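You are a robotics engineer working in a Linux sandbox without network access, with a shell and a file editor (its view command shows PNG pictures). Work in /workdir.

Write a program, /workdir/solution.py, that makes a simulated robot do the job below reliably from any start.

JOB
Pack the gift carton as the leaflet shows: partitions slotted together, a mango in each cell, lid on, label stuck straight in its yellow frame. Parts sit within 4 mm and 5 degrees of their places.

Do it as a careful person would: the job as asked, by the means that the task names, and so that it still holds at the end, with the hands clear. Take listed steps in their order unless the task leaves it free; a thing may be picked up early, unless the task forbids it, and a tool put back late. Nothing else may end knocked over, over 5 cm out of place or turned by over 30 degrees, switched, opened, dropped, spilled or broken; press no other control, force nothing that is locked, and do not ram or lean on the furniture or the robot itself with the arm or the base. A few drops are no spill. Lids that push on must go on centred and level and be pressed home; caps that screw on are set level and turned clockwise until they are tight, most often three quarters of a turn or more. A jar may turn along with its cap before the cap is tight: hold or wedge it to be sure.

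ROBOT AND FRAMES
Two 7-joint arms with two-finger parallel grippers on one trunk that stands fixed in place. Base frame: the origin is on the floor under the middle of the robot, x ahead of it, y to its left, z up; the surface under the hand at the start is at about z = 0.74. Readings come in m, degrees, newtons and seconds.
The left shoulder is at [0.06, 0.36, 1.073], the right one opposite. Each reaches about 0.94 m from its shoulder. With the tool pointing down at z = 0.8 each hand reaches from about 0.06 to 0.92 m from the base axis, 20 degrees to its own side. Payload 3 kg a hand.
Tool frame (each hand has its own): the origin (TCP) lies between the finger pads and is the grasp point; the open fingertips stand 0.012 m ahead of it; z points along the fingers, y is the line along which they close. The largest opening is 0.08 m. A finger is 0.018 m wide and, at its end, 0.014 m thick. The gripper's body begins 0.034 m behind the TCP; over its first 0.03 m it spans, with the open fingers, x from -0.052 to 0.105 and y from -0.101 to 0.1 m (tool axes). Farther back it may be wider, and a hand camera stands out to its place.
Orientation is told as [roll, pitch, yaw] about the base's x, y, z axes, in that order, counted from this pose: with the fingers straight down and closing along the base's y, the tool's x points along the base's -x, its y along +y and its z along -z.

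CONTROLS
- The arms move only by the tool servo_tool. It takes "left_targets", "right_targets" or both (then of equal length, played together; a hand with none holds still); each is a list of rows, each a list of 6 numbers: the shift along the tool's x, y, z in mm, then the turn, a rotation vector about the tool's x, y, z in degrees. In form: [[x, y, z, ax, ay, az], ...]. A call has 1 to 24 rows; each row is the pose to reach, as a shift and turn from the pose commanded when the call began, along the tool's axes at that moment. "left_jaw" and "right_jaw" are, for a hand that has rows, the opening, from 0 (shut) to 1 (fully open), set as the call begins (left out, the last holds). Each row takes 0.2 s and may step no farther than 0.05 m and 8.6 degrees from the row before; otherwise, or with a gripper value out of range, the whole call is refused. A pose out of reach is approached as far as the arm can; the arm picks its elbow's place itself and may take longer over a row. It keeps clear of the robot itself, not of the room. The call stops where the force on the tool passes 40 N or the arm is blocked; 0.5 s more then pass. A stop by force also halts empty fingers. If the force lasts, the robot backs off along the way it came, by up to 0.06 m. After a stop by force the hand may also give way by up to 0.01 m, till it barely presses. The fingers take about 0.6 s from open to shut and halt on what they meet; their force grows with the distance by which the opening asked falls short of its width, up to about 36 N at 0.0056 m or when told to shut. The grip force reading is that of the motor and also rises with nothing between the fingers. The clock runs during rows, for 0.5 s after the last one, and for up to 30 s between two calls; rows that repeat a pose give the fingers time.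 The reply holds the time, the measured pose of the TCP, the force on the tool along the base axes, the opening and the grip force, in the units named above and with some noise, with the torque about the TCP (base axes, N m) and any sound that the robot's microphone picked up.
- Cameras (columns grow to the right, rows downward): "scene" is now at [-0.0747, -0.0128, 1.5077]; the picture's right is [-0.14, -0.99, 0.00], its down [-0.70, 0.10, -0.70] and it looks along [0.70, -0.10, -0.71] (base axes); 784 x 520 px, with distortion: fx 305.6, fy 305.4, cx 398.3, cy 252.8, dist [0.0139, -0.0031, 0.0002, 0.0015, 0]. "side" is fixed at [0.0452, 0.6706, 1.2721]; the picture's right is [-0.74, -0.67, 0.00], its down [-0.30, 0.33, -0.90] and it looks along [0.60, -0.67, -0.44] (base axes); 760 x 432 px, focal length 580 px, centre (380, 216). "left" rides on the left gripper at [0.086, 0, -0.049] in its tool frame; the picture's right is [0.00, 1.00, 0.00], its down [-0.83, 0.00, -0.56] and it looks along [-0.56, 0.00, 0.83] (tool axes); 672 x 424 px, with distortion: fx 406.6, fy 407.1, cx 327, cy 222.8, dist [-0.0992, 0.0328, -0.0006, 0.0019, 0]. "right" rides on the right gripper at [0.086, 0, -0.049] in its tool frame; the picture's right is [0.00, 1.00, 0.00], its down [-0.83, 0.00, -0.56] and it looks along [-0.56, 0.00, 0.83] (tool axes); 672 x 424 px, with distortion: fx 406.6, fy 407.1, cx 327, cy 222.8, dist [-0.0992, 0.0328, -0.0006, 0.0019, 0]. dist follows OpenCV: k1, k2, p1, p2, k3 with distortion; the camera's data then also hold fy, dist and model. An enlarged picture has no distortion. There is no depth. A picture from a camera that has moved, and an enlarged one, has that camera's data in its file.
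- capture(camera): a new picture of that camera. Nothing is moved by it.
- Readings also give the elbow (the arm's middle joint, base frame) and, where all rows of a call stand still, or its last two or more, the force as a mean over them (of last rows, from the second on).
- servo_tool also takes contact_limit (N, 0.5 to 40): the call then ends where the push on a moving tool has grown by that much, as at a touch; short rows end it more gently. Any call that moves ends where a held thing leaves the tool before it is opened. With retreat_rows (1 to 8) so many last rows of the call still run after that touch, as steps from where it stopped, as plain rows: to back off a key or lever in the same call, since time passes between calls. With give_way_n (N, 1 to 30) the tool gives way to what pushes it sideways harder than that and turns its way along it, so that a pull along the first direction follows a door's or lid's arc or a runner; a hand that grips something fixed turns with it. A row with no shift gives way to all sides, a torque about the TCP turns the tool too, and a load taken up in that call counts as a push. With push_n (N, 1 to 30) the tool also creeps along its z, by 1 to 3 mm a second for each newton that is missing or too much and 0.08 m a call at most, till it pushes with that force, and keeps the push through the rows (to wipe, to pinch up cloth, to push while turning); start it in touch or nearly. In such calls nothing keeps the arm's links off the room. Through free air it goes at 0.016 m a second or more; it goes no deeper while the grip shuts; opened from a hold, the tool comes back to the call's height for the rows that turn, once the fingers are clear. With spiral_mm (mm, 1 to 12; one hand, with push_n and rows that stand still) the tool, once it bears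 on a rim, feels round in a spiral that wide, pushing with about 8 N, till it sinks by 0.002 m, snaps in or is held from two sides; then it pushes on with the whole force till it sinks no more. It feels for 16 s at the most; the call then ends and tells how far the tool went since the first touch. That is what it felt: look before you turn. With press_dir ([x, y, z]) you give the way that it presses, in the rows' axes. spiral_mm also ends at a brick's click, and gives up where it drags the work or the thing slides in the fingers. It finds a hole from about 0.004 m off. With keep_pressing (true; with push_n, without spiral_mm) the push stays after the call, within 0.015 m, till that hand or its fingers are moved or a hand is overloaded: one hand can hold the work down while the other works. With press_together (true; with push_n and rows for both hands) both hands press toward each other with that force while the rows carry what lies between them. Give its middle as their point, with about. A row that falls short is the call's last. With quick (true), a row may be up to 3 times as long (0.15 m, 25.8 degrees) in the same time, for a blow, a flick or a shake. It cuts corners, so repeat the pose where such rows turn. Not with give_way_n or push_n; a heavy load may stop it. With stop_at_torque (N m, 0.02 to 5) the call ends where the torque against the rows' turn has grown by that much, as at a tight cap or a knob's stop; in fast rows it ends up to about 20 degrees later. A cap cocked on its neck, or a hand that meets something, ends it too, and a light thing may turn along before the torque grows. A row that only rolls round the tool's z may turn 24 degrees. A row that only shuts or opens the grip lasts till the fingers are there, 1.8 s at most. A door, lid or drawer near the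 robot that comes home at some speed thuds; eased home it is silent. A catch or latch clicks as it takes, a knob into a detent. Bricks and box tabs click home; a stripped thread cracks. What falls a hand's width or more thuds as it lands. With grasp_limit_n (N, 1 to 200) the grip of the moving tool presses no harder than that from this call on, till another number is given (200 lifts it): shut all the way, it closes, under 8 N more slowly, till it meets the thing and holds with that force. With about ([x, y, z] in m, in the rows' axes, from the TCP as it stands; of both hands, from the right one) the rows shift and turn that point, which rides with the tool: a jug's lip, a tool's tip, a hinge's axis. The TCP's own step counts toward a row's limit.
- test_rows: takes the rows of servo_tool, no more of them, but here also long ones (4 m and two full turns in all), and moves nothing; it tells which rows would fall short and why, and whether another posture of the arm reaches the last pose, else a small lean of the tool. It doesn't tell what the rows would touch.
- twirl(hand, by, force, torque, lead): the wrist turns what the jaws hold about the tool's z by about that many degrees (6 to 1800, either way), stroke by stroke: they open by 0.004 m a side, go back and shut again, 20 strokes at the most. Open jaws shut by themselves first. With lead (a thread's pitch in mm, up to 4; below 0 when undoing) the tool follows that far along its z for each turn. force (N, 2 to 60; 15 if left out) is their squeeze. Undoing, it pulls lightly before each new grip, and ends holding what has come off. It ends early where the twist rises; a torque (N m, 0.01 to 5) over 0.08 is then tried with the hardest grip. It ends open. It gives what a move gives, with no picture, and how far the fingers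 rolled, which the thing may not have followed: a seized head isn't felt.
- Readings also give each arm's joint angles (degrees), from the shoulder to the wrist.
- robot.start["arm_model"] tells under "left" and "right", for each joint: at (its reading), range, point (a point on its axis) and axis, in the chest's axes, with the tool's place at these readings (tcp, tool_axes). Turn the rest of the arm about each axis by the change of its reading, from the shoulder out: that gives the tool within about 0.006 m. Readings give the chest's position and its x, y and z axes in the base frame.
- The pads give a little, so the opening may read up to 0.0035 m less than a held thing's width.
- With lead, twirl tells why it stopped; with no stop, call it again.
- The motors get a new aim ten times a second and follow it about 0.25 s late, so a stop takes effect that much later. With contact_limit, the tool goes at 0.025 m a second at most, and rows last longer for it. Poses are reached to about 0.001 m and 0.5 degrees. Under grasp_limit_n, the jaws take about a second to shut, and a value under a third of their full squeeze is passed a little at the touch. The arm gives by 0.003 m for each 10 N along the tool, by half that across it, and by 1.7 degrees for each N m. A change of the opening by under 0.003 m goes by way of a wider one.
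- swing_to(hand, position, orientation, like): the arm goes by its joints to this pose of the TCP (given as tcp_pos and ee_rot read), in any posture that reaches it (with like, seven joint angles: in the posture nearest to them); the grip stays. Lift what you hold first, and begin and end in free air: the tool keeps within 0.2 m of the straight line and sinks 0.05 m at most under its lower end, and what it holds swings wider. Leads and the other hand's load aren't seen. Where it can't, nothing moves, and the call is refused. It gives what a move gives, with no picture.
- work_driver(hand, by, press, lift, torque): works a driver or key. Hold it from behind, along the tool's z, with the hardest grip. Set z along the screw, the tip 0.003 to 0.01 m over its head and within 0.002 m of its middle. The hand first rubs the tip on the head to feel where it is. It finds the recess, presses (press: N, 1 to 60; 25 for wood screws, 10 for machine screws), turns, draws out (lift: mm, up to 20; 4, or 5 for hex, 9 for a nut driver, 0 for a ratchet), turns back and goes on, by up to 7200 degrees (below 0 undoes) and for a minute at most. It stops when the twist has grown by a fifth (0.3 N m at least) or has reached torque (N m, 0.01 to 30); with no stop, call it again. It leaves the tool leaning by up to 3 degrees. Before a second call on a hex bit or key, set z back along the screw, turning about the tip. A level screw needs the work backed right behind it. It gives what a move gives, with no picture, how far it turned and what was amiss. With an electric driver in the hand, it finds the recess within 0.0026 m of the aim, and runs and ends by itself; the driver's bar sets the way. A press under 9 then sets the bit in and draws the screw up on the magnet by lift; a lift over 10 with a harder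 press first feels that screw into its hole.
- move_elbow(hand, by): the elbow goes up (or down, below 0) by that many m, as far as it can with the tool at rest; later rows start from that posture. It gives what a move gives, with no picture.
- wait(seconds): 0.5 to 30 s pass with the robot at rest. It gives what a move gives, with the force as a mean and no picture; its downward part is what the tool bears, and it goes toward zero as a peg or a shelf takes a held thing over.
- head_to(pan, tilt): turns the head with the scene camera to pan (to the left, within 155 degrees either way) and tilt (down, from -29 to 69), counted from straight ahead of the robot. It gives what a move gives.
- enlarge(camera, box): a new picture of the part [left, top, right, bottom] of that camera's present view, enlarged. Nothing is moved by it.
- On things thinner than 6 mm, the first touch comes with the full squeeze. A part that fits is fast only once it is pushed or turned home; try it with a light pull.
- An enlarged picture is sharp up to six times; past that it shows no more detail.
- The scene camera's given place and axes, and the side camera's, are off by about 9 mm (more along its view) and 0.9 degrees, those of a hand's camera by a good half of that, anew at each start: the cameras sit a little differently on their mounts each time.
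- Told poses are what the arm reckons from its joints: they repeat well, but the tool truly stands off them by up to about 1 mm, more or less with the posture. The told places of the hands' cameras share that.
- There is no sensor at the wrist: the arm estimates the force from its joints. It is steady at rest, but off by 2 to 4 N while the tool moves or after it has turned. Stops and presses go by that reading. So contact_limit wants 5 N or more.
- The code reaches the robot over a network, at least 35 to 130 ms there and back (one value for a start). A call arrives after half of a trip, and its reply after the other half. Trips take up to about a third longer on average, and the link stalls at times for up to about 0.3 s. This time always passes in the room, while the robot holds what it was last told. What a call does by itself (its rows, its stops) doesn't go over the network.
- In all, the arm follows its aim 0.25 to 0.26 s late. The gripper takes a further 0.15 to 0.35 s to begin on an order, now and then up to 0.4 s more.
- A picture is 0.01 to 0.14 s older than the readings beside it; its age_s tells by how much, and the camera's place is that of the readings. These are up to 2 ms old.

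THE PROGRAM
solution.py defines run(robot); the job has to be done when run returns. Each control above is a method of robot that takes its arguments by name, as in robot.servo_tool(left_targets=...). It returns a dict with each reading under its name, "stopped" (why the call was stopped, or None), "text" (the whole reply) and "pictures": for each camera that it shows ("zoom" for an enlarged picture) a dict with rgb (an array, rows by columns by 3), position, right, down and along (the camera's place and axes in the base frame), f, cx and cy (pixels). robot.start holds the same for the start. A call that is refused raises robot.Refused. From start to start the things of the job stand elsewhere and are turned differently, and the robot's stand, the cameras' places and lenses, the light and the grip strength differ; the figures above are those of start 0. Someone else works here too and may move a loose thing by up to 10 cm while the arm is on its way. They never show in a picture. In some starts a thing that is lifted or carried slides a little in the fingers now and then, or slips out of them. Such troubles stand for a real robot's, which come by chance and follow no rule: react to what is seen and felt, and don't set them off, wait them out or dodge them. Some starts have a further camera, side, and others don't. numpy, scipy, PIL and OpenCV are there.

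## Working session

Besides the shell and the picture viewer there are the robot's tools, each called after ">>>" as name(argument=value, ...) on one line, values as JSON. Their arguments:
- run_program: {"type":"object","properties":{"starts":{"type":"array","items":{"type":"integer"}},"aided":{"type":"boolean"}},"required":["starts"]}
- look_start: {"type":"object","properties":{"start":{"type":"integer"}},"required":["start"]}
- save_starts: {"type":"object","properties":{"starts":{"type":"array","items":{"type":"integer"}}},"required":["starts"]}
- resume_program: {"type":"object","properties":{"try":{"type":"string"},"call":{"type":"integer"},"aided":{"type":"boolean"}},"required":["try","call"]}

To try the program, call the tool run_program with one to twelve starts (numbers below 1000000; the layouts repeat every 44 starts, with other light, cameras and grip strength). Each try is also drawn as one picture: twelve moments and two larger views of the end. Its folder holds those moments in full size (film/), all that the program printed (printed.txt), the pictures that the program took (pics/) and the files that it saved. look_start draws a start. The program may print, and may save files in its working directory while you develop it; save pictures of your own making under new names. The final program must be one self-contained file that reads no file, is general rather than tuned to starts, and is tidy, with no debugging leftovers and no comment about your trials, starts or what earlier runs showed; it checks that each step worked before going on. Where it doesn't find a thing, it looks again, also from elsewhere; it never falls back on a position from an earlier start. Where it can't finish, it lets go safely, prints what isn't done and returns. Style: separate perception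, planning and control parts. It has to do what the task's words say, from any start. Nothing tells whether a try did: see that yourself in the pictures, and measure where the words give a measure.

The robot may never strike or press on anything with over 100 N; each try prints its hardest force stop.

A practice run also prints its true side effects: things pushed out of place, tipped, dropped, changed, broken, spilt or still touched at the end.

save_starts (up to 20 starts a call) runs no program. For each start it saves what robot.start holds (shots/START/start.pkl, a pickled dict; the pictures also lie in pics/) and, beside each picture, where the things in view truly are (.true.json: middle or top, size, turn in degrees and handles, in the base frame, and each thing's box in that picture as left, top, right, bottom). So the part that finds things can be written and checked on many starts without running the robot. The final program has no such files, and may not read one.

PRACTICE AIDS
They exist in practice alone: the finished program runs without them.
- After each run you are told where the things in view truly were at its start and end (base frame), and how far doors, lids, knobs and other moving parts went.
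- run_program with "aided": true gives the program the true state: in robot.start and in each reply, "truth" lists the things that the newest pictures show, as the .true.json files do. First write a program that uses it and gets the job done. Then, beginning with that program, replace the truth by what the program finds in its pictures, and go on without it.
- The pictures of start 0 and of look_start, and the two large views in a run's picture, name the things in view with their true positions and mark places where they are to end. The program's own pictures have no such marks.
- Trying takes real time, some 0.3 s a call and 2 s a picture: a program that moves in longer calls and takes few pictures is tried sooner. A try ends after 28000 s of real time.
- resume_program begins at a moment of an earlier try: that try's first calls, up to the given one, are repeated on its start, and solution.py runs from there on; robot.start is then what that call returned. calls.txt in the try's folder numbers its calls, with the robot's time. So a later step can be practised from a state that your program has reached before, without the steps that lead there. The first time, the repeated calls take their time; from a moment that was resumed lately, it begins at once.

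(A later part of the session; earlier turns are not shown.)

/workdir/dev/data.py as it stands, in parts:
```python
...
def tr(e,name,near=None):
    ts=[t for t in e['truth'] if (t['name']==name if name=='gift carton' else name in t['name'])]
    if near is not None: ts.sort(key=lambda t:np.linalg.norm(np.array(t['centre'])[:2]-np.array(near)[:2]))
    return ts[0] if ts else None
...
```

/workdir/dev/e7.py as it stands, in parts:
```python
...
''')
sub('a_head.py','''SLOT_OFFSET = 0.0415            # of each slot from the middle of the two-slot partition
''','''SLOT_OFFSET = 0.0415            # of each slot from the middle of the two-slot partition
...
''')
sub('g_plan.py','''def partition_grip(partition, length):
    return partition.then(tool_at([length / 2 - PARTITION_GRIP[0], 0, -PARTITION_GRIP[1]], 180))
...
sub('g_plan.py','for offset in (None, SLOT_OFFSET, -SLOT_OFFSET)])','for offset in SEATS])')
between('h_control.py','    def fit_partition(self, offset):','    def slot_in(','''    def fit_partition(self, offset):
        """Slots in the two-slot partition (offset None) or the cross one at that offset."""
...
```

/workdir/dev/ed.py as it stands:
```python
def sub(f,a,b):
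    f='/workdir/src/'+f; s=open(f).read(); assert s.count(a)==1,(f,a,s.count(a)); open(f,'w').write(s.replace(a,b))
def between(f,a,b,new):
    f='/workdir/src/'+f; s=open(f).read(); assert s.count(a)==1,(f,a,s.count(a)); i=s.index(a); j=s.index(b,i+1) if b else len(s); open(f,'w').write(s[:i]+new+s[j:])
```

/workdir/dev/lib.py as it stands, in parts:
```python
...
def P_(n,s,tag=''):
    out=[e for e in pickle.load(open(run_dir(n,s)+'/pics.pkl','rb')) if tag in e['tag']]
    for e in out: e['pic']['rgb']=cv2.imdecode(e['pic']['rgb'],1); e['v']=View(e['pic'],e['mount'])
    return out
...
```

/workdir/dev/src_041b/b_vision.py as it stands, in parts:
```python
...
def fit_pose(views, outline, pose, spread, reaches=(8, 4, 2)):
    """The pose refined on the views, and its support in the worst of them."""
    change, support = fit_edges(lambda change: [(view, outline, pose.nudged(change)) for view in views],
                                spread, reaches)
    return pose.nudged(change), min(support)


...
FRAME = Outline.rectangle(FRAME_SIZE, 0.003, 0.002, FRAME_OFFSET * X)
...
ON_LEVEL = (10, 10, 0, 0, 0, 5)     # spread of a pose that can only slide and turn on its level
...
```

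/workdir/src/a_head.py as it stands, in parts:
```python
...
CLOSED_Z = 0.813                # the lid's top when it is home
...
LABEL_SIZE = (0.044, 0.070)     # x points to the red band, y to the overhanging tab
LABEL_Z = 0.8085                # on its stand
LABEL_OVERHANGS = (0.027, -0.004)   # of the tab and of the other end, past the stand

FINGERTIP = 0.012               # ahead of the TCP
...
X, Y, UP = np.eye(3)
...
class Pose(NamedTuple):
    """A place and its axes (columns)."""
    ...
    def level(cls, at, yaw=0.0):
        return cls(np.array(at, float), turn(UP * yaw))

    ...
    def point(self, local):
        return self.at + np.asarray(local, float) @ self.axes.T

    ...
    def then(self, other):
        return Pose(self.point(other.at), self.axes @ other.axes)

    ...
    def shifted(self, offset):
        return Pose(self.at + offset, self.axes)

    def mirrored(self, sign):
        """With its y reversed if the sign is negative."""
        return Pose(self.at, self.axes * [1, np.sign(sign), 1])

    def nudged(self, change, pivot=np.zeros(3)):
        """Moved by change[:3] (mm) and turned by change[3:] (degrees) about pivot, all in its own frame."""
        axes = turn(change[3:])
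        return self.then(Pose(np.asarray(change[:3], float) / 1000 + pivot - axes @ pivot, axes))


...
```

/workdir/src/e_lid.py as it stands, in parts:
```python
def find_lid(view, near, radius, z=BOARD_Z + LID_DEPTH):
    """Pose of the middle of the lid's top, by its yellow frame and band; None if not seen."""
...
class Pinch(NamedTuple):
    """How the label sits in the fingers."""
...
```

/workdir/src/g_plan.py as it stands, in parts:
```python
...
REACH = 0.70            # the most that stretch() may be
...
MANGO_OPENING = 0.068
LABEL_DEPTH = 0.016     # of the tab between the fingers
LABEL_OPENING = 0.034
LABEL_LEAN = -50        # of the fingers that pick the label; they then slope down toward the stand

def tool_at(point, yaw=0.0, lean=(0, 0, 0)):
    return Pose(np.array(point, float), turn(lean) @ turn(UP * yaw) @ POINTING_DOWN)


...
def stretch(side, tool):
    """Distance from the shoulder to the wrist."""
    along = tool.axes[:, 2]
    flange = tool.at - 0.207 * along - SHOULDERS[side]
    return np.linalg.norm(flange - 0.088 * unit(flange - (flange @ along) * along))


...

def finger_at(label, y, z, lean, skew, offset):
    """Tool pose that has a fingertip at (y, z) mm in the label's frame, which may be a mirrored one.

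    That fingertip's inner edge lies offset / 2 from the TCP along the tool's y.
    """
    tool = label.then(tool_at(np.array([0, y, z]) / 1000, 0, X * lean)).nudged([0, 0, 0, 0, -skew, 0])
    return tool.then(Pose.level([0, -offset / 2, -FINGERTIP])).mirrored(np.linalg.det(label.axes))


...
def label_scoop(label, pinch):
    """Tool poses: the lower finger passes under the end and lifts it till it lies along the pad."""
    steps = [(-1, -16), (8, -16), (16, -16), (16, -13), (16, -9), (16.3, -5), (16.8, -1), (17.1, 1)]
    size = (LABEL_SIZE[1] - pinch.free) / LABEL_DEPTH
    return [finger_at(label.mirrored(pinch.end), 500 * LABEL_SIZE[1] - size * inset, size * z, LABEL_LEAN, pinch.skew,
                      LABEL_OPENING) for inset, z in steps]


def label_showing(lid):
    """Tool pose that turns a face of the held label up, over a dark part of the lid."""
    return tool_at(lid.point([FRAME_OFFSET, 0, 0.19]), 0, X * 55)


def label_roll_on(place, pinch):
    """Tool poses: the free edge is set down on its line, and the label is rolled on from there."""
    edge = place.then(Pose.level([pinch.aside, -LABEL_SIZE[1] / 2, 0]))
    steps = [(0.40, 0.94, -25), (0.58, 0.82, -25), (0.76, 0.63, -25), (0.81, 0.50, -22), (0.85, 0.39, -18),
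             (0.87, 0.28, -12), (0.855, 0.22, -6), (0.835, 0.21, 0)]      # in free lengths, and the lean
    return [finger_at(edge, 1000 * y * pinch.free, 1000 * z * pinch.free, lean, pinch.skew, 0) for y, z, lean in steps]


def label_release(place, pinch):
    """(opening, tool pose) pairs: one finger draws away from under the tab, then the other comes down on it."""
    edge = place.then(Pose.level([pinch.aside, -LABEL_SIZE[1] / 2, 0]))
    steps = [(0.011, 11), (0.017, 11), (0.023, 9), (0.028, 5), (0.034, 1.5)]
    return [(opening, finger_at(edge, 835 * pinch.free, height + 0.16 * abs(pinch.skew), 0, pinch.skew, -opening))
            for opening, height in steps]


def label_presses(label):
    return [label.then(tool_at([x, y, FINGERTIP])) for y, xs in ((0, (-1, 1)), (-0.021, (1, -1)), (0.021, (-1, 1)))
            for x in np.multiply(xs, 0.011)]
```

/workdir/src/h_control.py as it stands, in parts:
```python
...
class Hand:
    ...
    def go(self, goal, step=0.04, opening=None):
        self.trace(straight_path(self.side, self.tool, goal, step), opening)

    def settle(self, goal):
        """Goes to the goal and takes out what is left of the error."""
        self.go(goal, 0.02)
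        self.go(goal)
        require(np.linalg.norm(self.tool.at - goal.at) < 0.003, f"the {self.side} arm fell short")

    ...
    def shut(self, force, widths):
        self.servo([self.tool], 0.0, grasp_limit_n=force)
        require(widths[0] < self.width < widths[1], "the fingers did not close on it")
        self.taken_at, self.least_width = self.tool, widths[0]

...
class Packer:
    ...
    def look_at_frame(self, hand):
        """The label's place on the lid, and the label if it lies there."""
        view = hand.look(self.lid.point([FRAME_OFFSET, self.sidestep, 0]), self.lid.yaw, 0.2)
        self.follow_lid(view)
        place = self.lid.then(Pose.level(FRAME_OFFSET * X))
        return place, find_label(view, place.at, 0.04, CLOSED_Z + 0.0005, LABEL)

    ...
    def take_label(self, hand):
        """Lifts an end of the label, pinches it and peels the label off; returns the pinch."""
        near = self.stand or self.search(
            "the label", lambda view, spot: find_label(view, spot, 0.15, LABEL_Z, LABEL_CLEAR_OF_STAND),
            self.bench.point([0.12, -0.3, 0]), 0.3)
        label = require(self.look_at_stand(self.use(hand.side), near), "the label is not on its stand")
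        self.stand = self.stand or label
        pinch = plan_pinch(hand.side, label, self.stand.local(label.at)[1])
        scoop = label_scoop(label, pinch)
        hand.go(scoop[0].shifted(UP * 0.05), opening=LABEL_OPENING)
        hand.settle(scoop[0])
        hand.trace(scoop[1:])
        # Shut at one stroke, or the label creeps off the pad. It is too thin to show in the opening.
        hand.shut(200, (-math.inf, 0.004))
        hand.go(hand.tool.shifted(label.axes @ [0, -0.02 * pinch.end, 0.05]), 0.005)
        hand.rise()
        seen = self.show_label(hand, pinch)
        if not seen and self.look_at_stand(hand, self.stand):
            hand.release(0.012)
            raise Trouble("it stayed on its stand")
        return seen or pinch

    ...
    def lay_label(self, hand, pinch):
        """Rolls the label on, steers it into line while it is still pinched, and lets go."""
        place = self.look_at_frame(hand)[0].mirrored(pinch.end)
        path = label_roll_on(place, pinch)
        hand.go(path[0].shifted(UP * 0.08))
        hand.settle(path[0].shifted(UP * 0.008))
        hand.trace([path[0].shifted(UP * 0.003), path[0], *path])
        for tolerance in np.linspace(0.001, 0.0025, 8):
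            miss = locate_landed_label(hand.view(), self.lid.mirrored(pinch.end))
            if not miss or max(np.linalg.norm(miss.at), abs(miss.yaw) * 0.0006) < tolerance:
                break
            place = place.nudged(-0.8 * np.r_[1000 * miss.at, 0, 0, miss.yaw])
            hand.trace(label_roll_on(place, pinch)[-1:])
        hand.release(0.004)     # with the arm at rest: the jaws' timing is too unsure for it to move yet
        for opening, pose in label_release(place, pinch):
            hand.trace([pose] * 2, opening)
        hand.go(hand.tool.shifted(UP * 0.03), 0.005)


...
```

View /tmp/m.png

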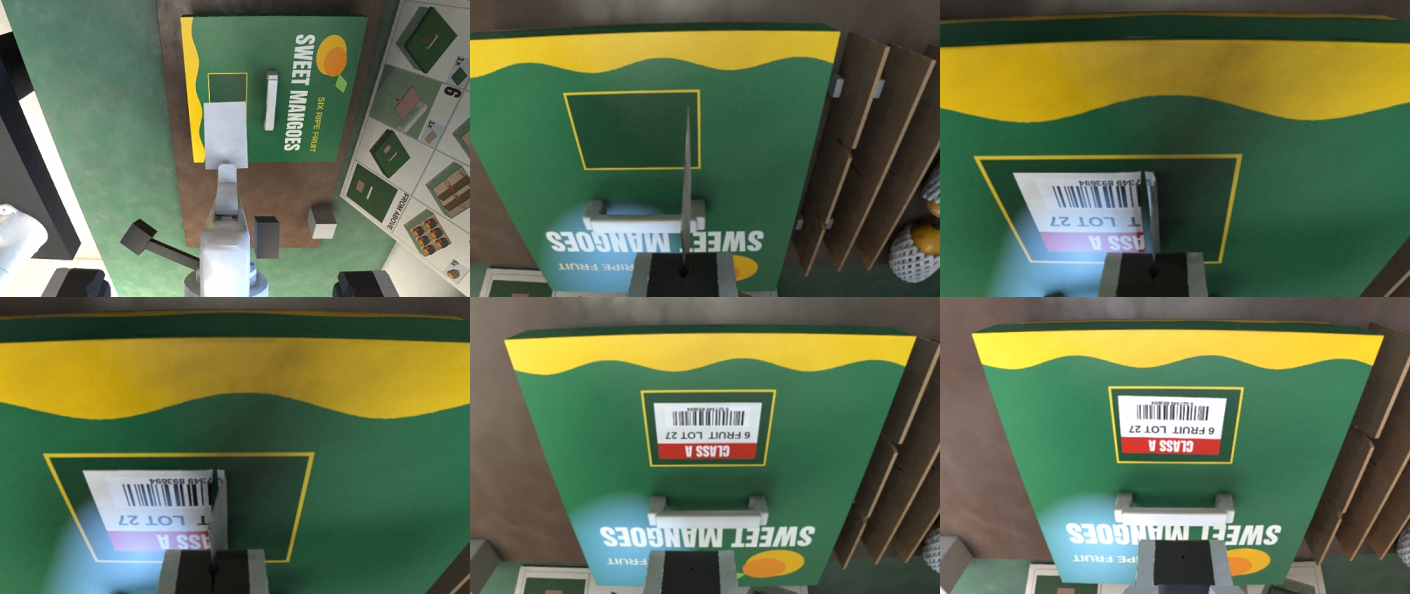

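```bash
cd /workdir/dev; python - <<'E'
from ed import *
sub('a_head.py',"LABEL_OVERHANGS =","LABEL_FOLD = 0.0467             # from its far end to where a held label bends\nLABEL_OVERHANGS =")
sub('g_plan.py',"LABEL_DEPTH = 0.016     # of the tab between the fingers\nLABEL_OPENING = 0.034\n","LABEL_OPENING = 0.04\n")
between('g_plan.py','def finger_at(','def label_showing(','''def holding_label(frame, pinch, y, z, lean):
    """Tool pose that has the pinched label's fold at (y, z) mm from its far end's place.

    The frame is that of the label's place; the poses for the other end are mirror images.
    """
    frame = frame.mirrored(pinch.end).then(Pose.level([pinch.aside, -LABEL_SIZE[1] / 2, 0]))
    tips = frame.then(tool_at(np.array([0, y, z]) / 1000, 0, X * lean)).then(Pose.level(UP * (LABEL_FOLD - pinch.free)))
    return tips.nudged([0, 0, 0, 0, -pinch.skew, 0]).then(Pose.level(-UP * FINGERTIP)).mirrored(pinch.end)


def label_grip(label, pinch, back=0.0):
    """The end lies between the open fingers, which bend it up at its fold as they shut."""
    return holding_label(label, pinch._replace(free=pinch.free + back), 1000 * LABEL_FOLD, 0, LABEL_LEAN)


def plan_pinch(side, label, slid):
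    """At the end that hangs over more, once the label has slid that far along its stand; skewed to be in reach."""
    overhang, end = max((LABEL_OVERHANGS[0] + slid, 1), (LABEL_OVERHANGS[1] - slid, -1))
    short_of_stand = (LABEL_SIZE[1] - LABEL_FOLD - overhang) * math.sin(math.radians(-LABEL_LEAN)) + 0.004
    pinches = [Pinch(end, LABEL_FOLD + max(0.003, short_of_stand) + 0.00015 * skew, 0.0, skew) for skew in range(21)]
    return next((pinch for pinch in pinches if stretch(side, label_grip(label, pinch, 0.03)) < REACH), pinches[-1])


''')
between('g_plan.py','def label_roll_on(','def label_presses(','''def label_roll_on(place, pinch):
    """Tool poses: the free edge is set down on its line, and the label is rolled on from there."""
    steps = [(18.5, 44, -25), (28, 37.7, -25), (38, 27.4, -25), (41, 20.5, -22), (43.8, 14.2, -18), (45.5, 8, -12),
             (46, 5, -6), (46.2, 4, 0)]
    return [holding_label(place, pinch, *step) for step in steps]


def label_release(place, pinch):
    """(opening, tool pose) pairs: one finger draws away from under the end, then the other comes down on it."""
    held = label_roll_on(place, pinch)[-1]
    drop = pinch.free - LABEL_FOLD + 0.0025 - 0.00016 * abs(pinch.skew)
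    return [(opening, held.shifted(place.axes[:, 1] * pinch.end * opening / 2 - UP * drop * share))
            for opening, share in ((0.011, 0), (0.017, 0), (0.023, 0.2), (0.028, 0.65), (0.034, 1))]


''')
between('h_control.py','        scoop = label_scoop(label, pinch)','        # Shut at one stroke','''        hand.go(label_grip(label, pinch, 0.03).shifted(UP * 0.04), opening=LABEL_OPENING)
        hand.go(label_grip(label, pinch, 0.03))
        hand.settle(label_grip(label, pinch))
''')
sub('h_control.py','''        # Shut at one stroke, or the label creeps off the pad. It is too thin to show in the opening.
        hand.shut(200, (-math.inf, 0.004))
''','''        hand.shut(200, (-math.inf, 0.004))      # it is too thin to show in the opening
''')
sub('h_control.py',"place = self.look_at_frame(hand)[0].mirrored(pinch.end)","place, _ = self.look_at_frame(hand)")
sub('h_control.py',"np.r_[1000 * miss.at, 0, 0, miss.yaw])","np.r_[1000 * miss.at, 0, 0, miss.yaw] * [1, pinch.end, 0, 0, 0, pinch.end])")
E
grep -n "follow_lid" ../src/*.py; python - <<'E'
from lib import *
for cx in (.645,.695):
    print(cx,[plan_pinch('right',Pose.level([cx+.152,cy-.3,LABEL_Z]),s).skew for s in (0,-.024) for cy in (-.16,-.11,-.06,-.01,.04)])
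L=Pose.level([.8,-.3,LABEL_Z])
for s in (0,-.018,-.024):
    p=plan_pinch('right',L,s); g=label_grip(L,p); print(p,(g.point(UP*FINGERTIP)-L.at)*1000,g.axes[:,2],np.linalg.det(g.axes))
    print([((t.point(UP*FINGERTIP)-L.at)*1000).round(1).tolist() for t in label_roll_on(L,p)[-1:]+[x[1] for x in label_release(L,p)]])
# frame fits
from clean import *
for n,s in ((52,118),(52,109)):
    E=P_(n,s,'look_at_frame'); l0=Pose.level([*tr(E[0],'lid')['centre'][:2],CLOSED_Z])
    for e in E:
        l,sup=fit_pose([e['v']],FRAME,l0,ON_LEVEL,(16,8,4,2)); f=find_lid(e['v'],l0.at,.15,CLOSED_Z); print(s,(l.at*1000).round(1),round(sup,2),f and (f.at*1000).round(1),tr(e,'lid')['centre'])
E
```

```text
../src/h_control.py:579:        self.follow_lid(view)
../src/h_control.py:583:    def follow_lid(self, view):
0.645 [0, 0, 0, 0, 5, 6, 1, 0, 0, 0]
0.695 [4, 6, 9, 13, 18, 18, 13, 9, 6, 4]
Pinch(end=1, free=0.05, aside=0.0, skew=2) [ 0.   14.23  2.12] [ 0.03 -0.77 -0.64] 1.0
[[0.0, 11.2, 7.3], [0.0, 16.7, 7.3], [0.0, 19.7, 7.3], [0.0, 22.7, 6.2], [0.0, 25.2, 3.7], [0.0, 28.2, 1.8]]
Pinch(end=-1, free=0.0578242133210065, aside=0.0, skew=0) [  0.   -20.22   7.15] [ 0.    0.77 -0.64] 0.9999999999999998
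[[0.0, -11.2, 15.1], [0.0, -16.7, 15.1], [0.0, -19.7, 15.1], [0.0, -22.7, 12.4], [0.0, -25.2, 6.3], [0.0, -28.2, 1.5]]
Pinch(end=-1, free=0.053227946662292636, aside=0.0, skew=0) [  0.  -16.7   4.2] [ 0.    0.77 -0.64] 0.9999999999999998
[[0.0, -11.2, 10.5], [0.0, -16.7, 10.5], [0.0, -19.7, 10.5], [0.0, -22.7, 8.7], [0.0, -25.2, 4.7], [0.0, -28.2, 1.5]]
118 [ 694.6 -107.5  813. ] 1.0 [ 694.5 -107.5  813.2] [0.695, -0.108, 0.81]
118 [ 694.5 -107.6  813. ] 1.0 [ 694.4 -107.6  813. ] [0.695, -0.108, 0.81]
118 [ 692.6 -106.4  813. ] 0.72 [692.7 -98.  813.1] [0.693, -0.099, 0.81]
118 [ 692.6 -106.4  813. ] 0.72 [692.7 -98.  813.1] [0.693, -0.099, 0.81]
118 [ 692.6 -106.5  813. ] 0.72 [692.8 -98.  812.9] [0.693, -0.099, 0.81]
118 [ 693.4 -106.5  813. ] 0.72 [693.5 -98.1 813. ] [0.693, -0.099, 0.81]
109 [692.  -58.8 813. ] 1.0 [692.  -58.9 812.8] [0.693, -0.059, 0.81]
109 [690.8 -57.3 813. ] 0.99 [690.8 -57.3 812.9] [0.692, -0.058, 0.81]
109 [694.3 -55.2 813. ] 1.0 [694.2 -55.2 813. ] [0.696, -0.056, 0.81]
109 [694.7 -55.1 813. ] 1.0 [694.8 -55.1 812.7] [0.696, -0.056, 0.81]
```

```bash
cd /workdir; ls; wc -l src/*.py; cat build.sh
```

```text
build.sh
dev
last.sh
mont.py
pics
runs
shots
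solution.py
src
start0
  129 src/a_head.py
  255 src/b_vision.py
  133 src/c_mango.py
   90 src/d_partition.py
  161 src/d_stray.py
   82 src/e_lid.py
  411 src/g_plan.py
  643 src/h_control.py
 1904 total
#!/bin/bash
# usage: build.sh            -> final;  build.sh dev [extra.py] -> with logging
cd /workdir; cat src/*.py > solution.py
if [ "$1" = dev ]; then cat dev/log.py $2 >> solution.py; fi
python -c "import ast;ast.parse(open('solution.py').read())" && wc -l solution.py
```

```bash
cd /workdir; cat src/a_head.py src/b_vision.py
```

```text
"""Packs the gift carton: partitions, six mangoes, lid, label.

The file has four parts: the measures of the things, perception (pictures in, poses out),
planning (poses in, tool poses out) and control (the only part that talks to the robot).
Lengths are in metres and angles in degrees unless a name says otherwise.
"""
import copy
import itertools
import math
from typing import NamedTuple

import cv2
import numpy as np
from scipy import ndimage
from scipy.optimize import least_squares
from scipy.spatial.transform import Rotation

# ======================================================================================
# Measures of the things and of the robot
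# ======================================================================================

TABLE_Z = 0.740
BOARD_Z = 0.748

CARTON_SIZE = (0.252, 0.237)    # outer rim; x runs along the two-slot partition
RIM_Z = 0.810
FLOOR_Z = 0.752
CELLS = [(x, y) for x in (0.083, 0.0, -0.083) for y in (-0.058, 0.058)]

TWO_SLOT, ONE_SLOT = 0.244, 0.229    # lengths of the partitions
PARTITION_HEIGHT = 0.052
PARTITION_THICKNESS = 0.003
SLOT_OFFSET = 0.0415            # of each slot from the middle of the two-slot partition
SEATS = (None, SLOT_OFFSET, -SLOT_OFFSET)   # in the leaflet's order: the two-slot partition, then the cross ones
PEG_OFFSET, PEG_HEIGHT = 0.083, 0.014       # of the rack's pegs, from the middle of a partition in it

MANGO_SIZE = (0.098, 0.055)
MANGO_RISE = 0.025              # of its middle over what it lies on
MANGO_CENTROID = 0.003          # from its middle toward the stem
OUTLINE_RISE = 0.0035           # of its outline over its middle, seen askew from above

LID_SIZE = (0.261, 0.246)       # x runs from the frame to the handle, y along the handle
LID_DEPTH = 0.029
CLOSED_Z = 0.813                # the lid's top when it is home
HANDLE_RISE = 0.016             # of the grip on the handle over the lid's top
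FRAME_SIZE = (0.0588, 0.0848)   # middle of the yellow line
FRAME_OFFSET = -0.066           # along the lid's x

LABEL_SIZE = (0.044, 0.070)     # x points to the red band, y to the overhanging tab
LABEL_Z = 0.8085                # on its stand
LABEL_FOLD = 0.0467             # from its far end to where a held label bends
LABEL_OVERHANGS = (0.027, -0.004)   # of the tab and of the other end, past the stand

FINGERTIP = 0.012               # ahead of the TCP
FULL_OPENING = 0.08
CAMERA_IN_TOOL = np.array([0.086, 0.0, -0.049])
SHOULDERS = {"left": np.array([0.06, 0.36, 1.073]), "right": np.array([0.06, -0.36, 1.073])}

X, Y, UP = np.eye(3)
RED, GREEN, BLUE = range(3)


def turn(vector):
    """Rotation matrix for a rotation vector in degrees."""
    return Rotation.from_rotvec(np.array(vector, float), degrees=True).as_matrix()


def wrap(angle, period=360.0):
    return (angle + period / 2) % period - period / 2


def unit(vector):
    return vector / np.linalg.norm(vector, axis=-1, keepdims=True)


def at_height(point, z):
    return np.array([point[0], point[1], z])


def apart(first, second):
    """Horizontal distance between two points."""
    return math.hypot(first[0] - second[0], first[1] - second[1])


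class Pose(NamedTuple):
    """A place and its axes (columns)."""
    at: np.ndarray
    axes: np.ndarray

    @classmethod
    def level(cls, at, yaw=0.0):
        return cls(np.array(at, float), turn(UP * yaw))

    @property
    def yaw(self):
        return math.degrees(math.atan2(self.axes[1, 0], self.axes[0, 0]))

    @property
    def tilt(self):
        return math.degrees(math.acos(min(1.0, abs(self.axes[2, 2]))))

    def point(self, local):
        return self.at + np.asarray(local, float) @ self.axes.T

    def local(self, point):
        return (np.asarray(point, float) - self.at) @ self.axes

    def then(self, other):
        return Pose(self.point(other.at), self.axes @ other.axes)

    def inverse(self):
        return Pose(self.local(np.zeros(3)), self.axes.T)

    def shifted(self, offset):
        return Pose(self.at + offset, self.axes)

    def mirrored(self, sign):
        """With its y reversed if the sign is negative."""
        return Pose(self.at, self.axes * [1, np.sign(sign), 1])

    def nudged(self, change, pivot=np.zeros(3)):
        """Moved by change[:3] (mm) and turned by change[3:] (degrees) about pivot, all in its own frame."""
        axes = turn(change[3:])
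        return self.then(Pose(np.asarray(change[:3], float) / 1000 + pivot - axes @ pivot, axes))


def level_at(pose, z):
    return Pose.level(at_height(pose.at, z), pose.yaw)


# ======================================================================================
# Perception: pictures, edges and rectangles
# ======================================================================================

class View:
    """A picture and its camera; mount (mm, degrees) corrects the camera's told place."""

    def __init__(self, picture, mount=np.zeros(6)):
        self.rgb = np.asarray(picture["rgb"], np.float32)
        left, _, right = np.linalg.svd(
            np.array([picture["right"], picture["down"], picture["along"]], float).T)
        self.told = Pose(np.array(picture["position"], float), left @ right)
        self.camera = self.told.nudged(mount)
        self.focal = np.array([picture["f"], picture.get("fy", picture["f"])], float)
        self.centre = np.array([picture["cx"], picture["cy"]], float)
        self.distortion = np.array(picture.get("dist", np.zeros(5)), float)

    def mounted(self, mount):
        other = copy.copy(self)
        other.camera = self.told.nudged(mount)
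        return other

    def project(self, points):
        """Pixels of base-frame points; those far outside the view land off the picture."""
        local = self.camera.local(points)
        x, y = np.moveaxis(np.clip(local[..., :2] / np.maximum(local[..., 2:], 1e-4), -1.2, 1.2), -1, 0)
        k1, k2, p1, p2, k3 = self.distortion
        r2 = x * x + y * y
        radial = 1 + r2 * (k1 + r2 * (k2 + r2 * k3))
        bent = np.stack([x * radial + 2 * p1 * x * y + p2 * (r2 + 2 * x * x),
                         y * radial + 2 * p2 * x * y + p1 * (r2 + 2 * y * y)], -1)
        return bent * self.focal + self.centre

    def on_level(self, point, z):
        """Where the line of sight through a point meets the height z."""
        sight = point - self.camera.at
        return self.camera.at + sight * (z - self.camera.at[2]) / sight[2]

    def overhead(self, image, pose, half, cell):
        """The image redrawn on the pose's xy plane (rows along x); unseen cells are NaN."""
        xs, ys = (cell * np.arange(-round(h / cell), round(h / cell) + 1) for h in half)
        grid = np.stack([*np.meshgrid(xs, ys, indexing="ij"), np.zeros((len(xs), len(ys)))], -1)
        return sample(image, self.project(pose.point(grid)))

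    @property
    def red(self):
        """Card and paper are much redder than the green print and the dark board."""
        return np.ascontiguousarray(self.rgb[..., RED])


def sample(image, pixels):
    pixels = pixels.astype(np.float32)
    return cv2.remap(image, pixels[..., 0], pixels[..., 1], cv2.INTER_LINEAR,
                     borderMode=cv2.BORDER_CONSTANT, borderValue=(math.nan,) * 3)


class Outline(NamedTuple):
    """Points on a thing's straight edges, in its own frame.

    With no line_width the edges are steps, brighter inside than outside; else they are
    the middles of bright lines of that width.
    """
    points: np.ndarray
    along: np.ndarray
    outward: np.ndarray
    line_width: float = 0.0
    channel: int = RED

    @classmethod
    def of(cls, edges, spacing, line_width=0.0, channel=RED):
        """From (start, end, outward) triples."""
        rows = []
        for start, end, outward in np.array(edges, float):
            count = max(3, round(np.linalg.norm(end - start) / spacing))
            rows += [(start + (end - start) * share, unit(end - start), outward)
                     for share in np.linspace(0, 1, count + 2)[1:-1]]
        return cls(*np.moveaxis(np.array(rows), 1, 0), line_width, channel)

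    @classmethod
    def rectangle(cls, size, spacing, line_width=0.0, middle=(0.0, 0.0, 0.0)):
        half = np.array([*size, 0.0]) / 2
        return cls.of([(middle + (out - side) * half, middle + (out + side) * half, out)
                       for out, side in ((X, Y), (-X, Y), (Y, X), (-Y, X))], spacing, line_width)

    def only(self, keep):
        return self._replace(points=self.points[keep], along=self.along[keep], outward=self.outward[keep])


def trace_edges(view, outline, pose, reach):
    """Looks for the outline within reach pixels of where the pose puts it.

    Returns the pixels found, the edges' normals there, and masks of the points that are
    in the picture and of those at which an edge shows.
    """
    pixels = view.project(pose.point(outline.points))
    along = unit(view.project(pose.point(outline.points + 0.0005 * outline.along)) - pixels + 1e-9)
    normals = along[:, ::-1] * [1, -1]
    per_mm = np.sum((view.project(pose.point(outline.points + 0.001 * outline.outward)) - pixels) * normals, 1)
    normals *= np.where(per_mm < 0, -1, 1)[:, None]
    blur = max(1.0, 400 * outline.line_width * np.median(np.abs(per_mm)))
    steps = np.arange(-2 * round(reach + 3 * blur), 2 * round(reach + 3 * blur) + 1) / 2
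    strip = pixels[:, None] + normals[:, None] * steps[:, None]
    image = np.ascontiguousarray(view.rgb[..., outline.channel])
    profile = np.mean([sample(image, strip + k * along[:, None]) for k in (-2, -1, 0, 1, 2)], 0)
    in_view = np.isfinite(profile).all(1)
    profile = np.nan_to_num(profile)
    order = 2 if outline.line_width else 1
    response = -ndimage.gaussian_filter1d(profile, 2 * blur, order=order, mode="nearest") * (2 * blur) ** order
    best = np.argmax(response * np.clip(1.5 - np.abs(steps) / reach, 0, 1) * (np.abs(steps) <= reach), 1)
    best = np.clip(best, 1, len(steps) - 2)
    before, peak, after = (response[np.arange(len(best)), best + k] for k in (-1, 0, 1))
    shows = in_view & (peak >= np.maximum(before, after)) & (peak > 0.6 + 0.03 * profile.mean(1))
    offsets = steps[best] + 0.25 * (after - before) / np.maximum(2 * peak - before - after, 1e-6)
    return pixels + normals * offsets[:, None], normals, in_view, shows


def fit_edges(arrange, spread, reaches=(8, 4, 2)):
    """Finds the change of parameters that best lays outlines on the edges in pictures.

    arrange(change) lists (view, outline, pose) triples; spread is each parameter's prior
    uncertainty, 0 for a fixed one. Returns the change and, for each triple, the share of
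    its visible points that lie on an edge.
    """
    spread = np.array(spread, float)
    free = spread > 0

    def expand(values):
        change = np.zeros(len(spread))
        change[free] = values[:-1]
        return change

    def misses(values, traces):
        # The last value is how far blur makes bright things swell, in pixels.
        return [np.sum((view.project(pose.point(outline.points)) - found) * normals, 1)[shows]
                + (0.0 if outline.line_width else values[-1])
                for (view, outline, pose), (found, normals, _, shows) in zip(arrange(expand(values)), traces)]

    def costs(values, traces, scale):
        miss = np.concatenate(misses(values, traces)) / scale
        return np.r_[np.sign(miss) * np.sqrt(np.log1p(miss ** 2)), values / np.r_[spread[free], 0.15]]

    values = np.zeros(free.sum() + 1)
    for reach in reaches:
        traces = [trace_edges(*triple, reach) for triple in arrange(expand(values))]
        values = least_squares(costs, values, args=(traces, reach / 4), max_nfev=20).x
    support = [np.sum(np.abs(miss) < 1.0) / max(trace[2].sum(), len(trace[2]) / 3)
               for miss, trace in zip(misses(values, traces), traces)]
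    return expand(values), support


def fit_pose(views, outline, pose, spread, reaches=(8, 4, 2)):
    """The pose refined on the views, and its support in the worst of them."""
    change, support = fit_edges(lambda change: [(view, outline, pose.nudged(change)) for view in views],
                                spread, reaches)
    return pose.nudged(change), min(support)


def find_rectangle(view, image, size, near, radius, yaws, cell, contrast, thin=0.0):
    """Searches the level of near, within radius, for a rectangle brighter than its surround.

    thin (0 to 1) is how much it counts that the border is also brighter than the inside.
    Returns the best pose and a score from 0 to 1.
    """
    half = np.round(np.array(size) / 2 / cell).astype(int)
    span = radius + math.hypot(*size) / 2
    blur = max(0.6, 0.35 * cell * view.focal[0] / np.linalg.norm(near - view.camera.at))
    top = view.overhead(cv2.GaussianBlur(image, (0, 0), blur), Pose.level(near), (span, span), cell)
    middle = len(top) // 2
    steps = np.arange(len(top)) - middle
    within = np.hypot(*np.meshgrid(steps, steps)) * cell <= radius
    best = (0.0, Pose.level(near))
    for yaw in yaws:
        turned = cv2.warpAffine(top, cv2.getRotationMatrix2D((middle, middle), -yaw, 1), top.shape,
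                                borderValue=math.nan)
        score = np.zeros_like(turned)
        for axis, side in itertools.product((0, 1), (1, -1)):
            outer, inner = (ndimage.uniform_filter1d(np.nan_to_num(turned - np.roll(turned, shift, axis)),
                                                     5, 1 - axis) / contrast for shift in (-2 * side, 2 * side))
            edge = (1 - thin) * np.clip(outer, 0, 1) + thin * np.clip(np.minimum(outer, inner), 0, 1)
            edge = ndimage.maximum_filter1d(edge, 3, axis)
            edge = ndimage.uniform_filter1d(edge, 2 * half[1 - axis] + 1, 1 - axis)
            score += np.roll(np.sqrt(np.maximum(edge, 0)), -side * half[axis], axis) / 4
        score = cv2.blur(score, (3, 3)) ** 2 * within
        row, column = np.unravel_index(np.argmax(score), score.shape)
        if score[row, column] > best[0]:
            place = Pose.level(near, yaw).point([(row - middle) * cell, (column - middle) * cell, 0])
            best = (float(score[row, column]), Pose.level(place, yaw))
    return best[1], best[0]


# ======================================================================================
# Perception: the things
# ======================================================================================

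RIM = Outline.rectangle(CARTON_SIZE, 0.006)
FRAME = Outline.rectangle(FRAME_SIZE, 0.003, 0.002, FRAME_OFFSET * X)
LABEL = Outline.rectangle(LABEL_SIZE, 0.002)
LABEL_CLEAR_OF_STAND = LABEL.only((LABEL.points[:, 1] > 0.014) | (LABEL.outward[:, 0] > 0))
ON_LEVEL = (10, 10, 0, 0, 0, 5)     # spread of a pose that can only slide and turn on its level


def find_carton(view, near, radius=0.15, calibrated=True):
    """Pose of the rim's middle, or None."""
    fits = []
    for error in (0.0,) if calibrated else (0.0, -0.007, 0.007, -0.014, 0.014):
        rough, _ = find_rectangle(view, np.log(view.red + 10), np.subtract(CARTON_SIZE, 0.003),
                                  at_height(near, RIM_Z + error), radius, np.arange(-45, 45, 1.5), 0.002, 0.25, 0.7)
        fits.append(fit_pose([view], RIM, rough, ON_LEVEL if calibrated else (10, 10, 8, 1, 1, 5)))
        if fits[-1][1] > 0.9:
            break
    pose, support = max(fits, key=lambda fit: fit[1])
    return pose if support > 0.7 else None


def recheck_carton(view, carton):
    """Follows the carton from where it was last seen; None if it is not in this view."""
    pose, support = fit_pose([view], RIM, carton, ON_LEVEL)
    return pose if support > 0.65 else find_carton(view, carton.at)


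def carton_stays(view, carton):
    """Whether a close view shows both a long and a short piece of the rim where the pose has them."""
    found, normals, _, shows = trace_edges(view, RIM, carton, 12)
    points = carton.point(RIM.points)
    misses = np.abs(np.sum((view.project(points) - found) * normals, 1))
    close = shows & (misses * view.camera.local(points)[:, 2] / view.focal[0] < 0.0012)
    return all(np.sum(close & (RIM.outward[:, axis] != 0)) >= 7 for axis in (0, 1))


def calibrate_mount(views):
    """The hand camera's true mount and the carton's pose, from (view, rough carton pose) pairs at several yaws.

    One view may be left out; None if the others still disagree.
    """
    choices = [views, *itertools.combinations(views, len(views) - 1)]
    return next(filter(None, (fit_mount(choice) for choice in choices if len(choice) >= 4)), None)


def fit_mount(views):
    start = Pose.level(at_height(np.mean([pose.at for _, pose in views], 0), RIM_Z), views[0][1].yaw)
    seen = [view.project(pose.point(RIM.points)) for view, pose in views]
    spread = np.r_[[6] * 3, [0.8] * 3, ON_LEVEL]

    def arrange(change):
        return [(view.mounted(change[:6]), RIM, start.nudged(change[6:])) for view, _ in views]

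    def costs(scaled):
        return np.concatenate([scaled] + [(view.project(pose.point(RIM.points)) - pixels)[::10].ravel()
                                          for (view, _, pose), pixels in zip(arrange(scaled * spread), seen)])

    rough = least_squares(costs, np.zeros(12), loss="soft_l1").x * spread
    change, support = fit_edges(lambda change: arrange(rough + change), spread, (4, 2, 2))
    change += rough
    return (change[:6], start.nudged(change[6:])) if min(support) > 0.6 else None
```

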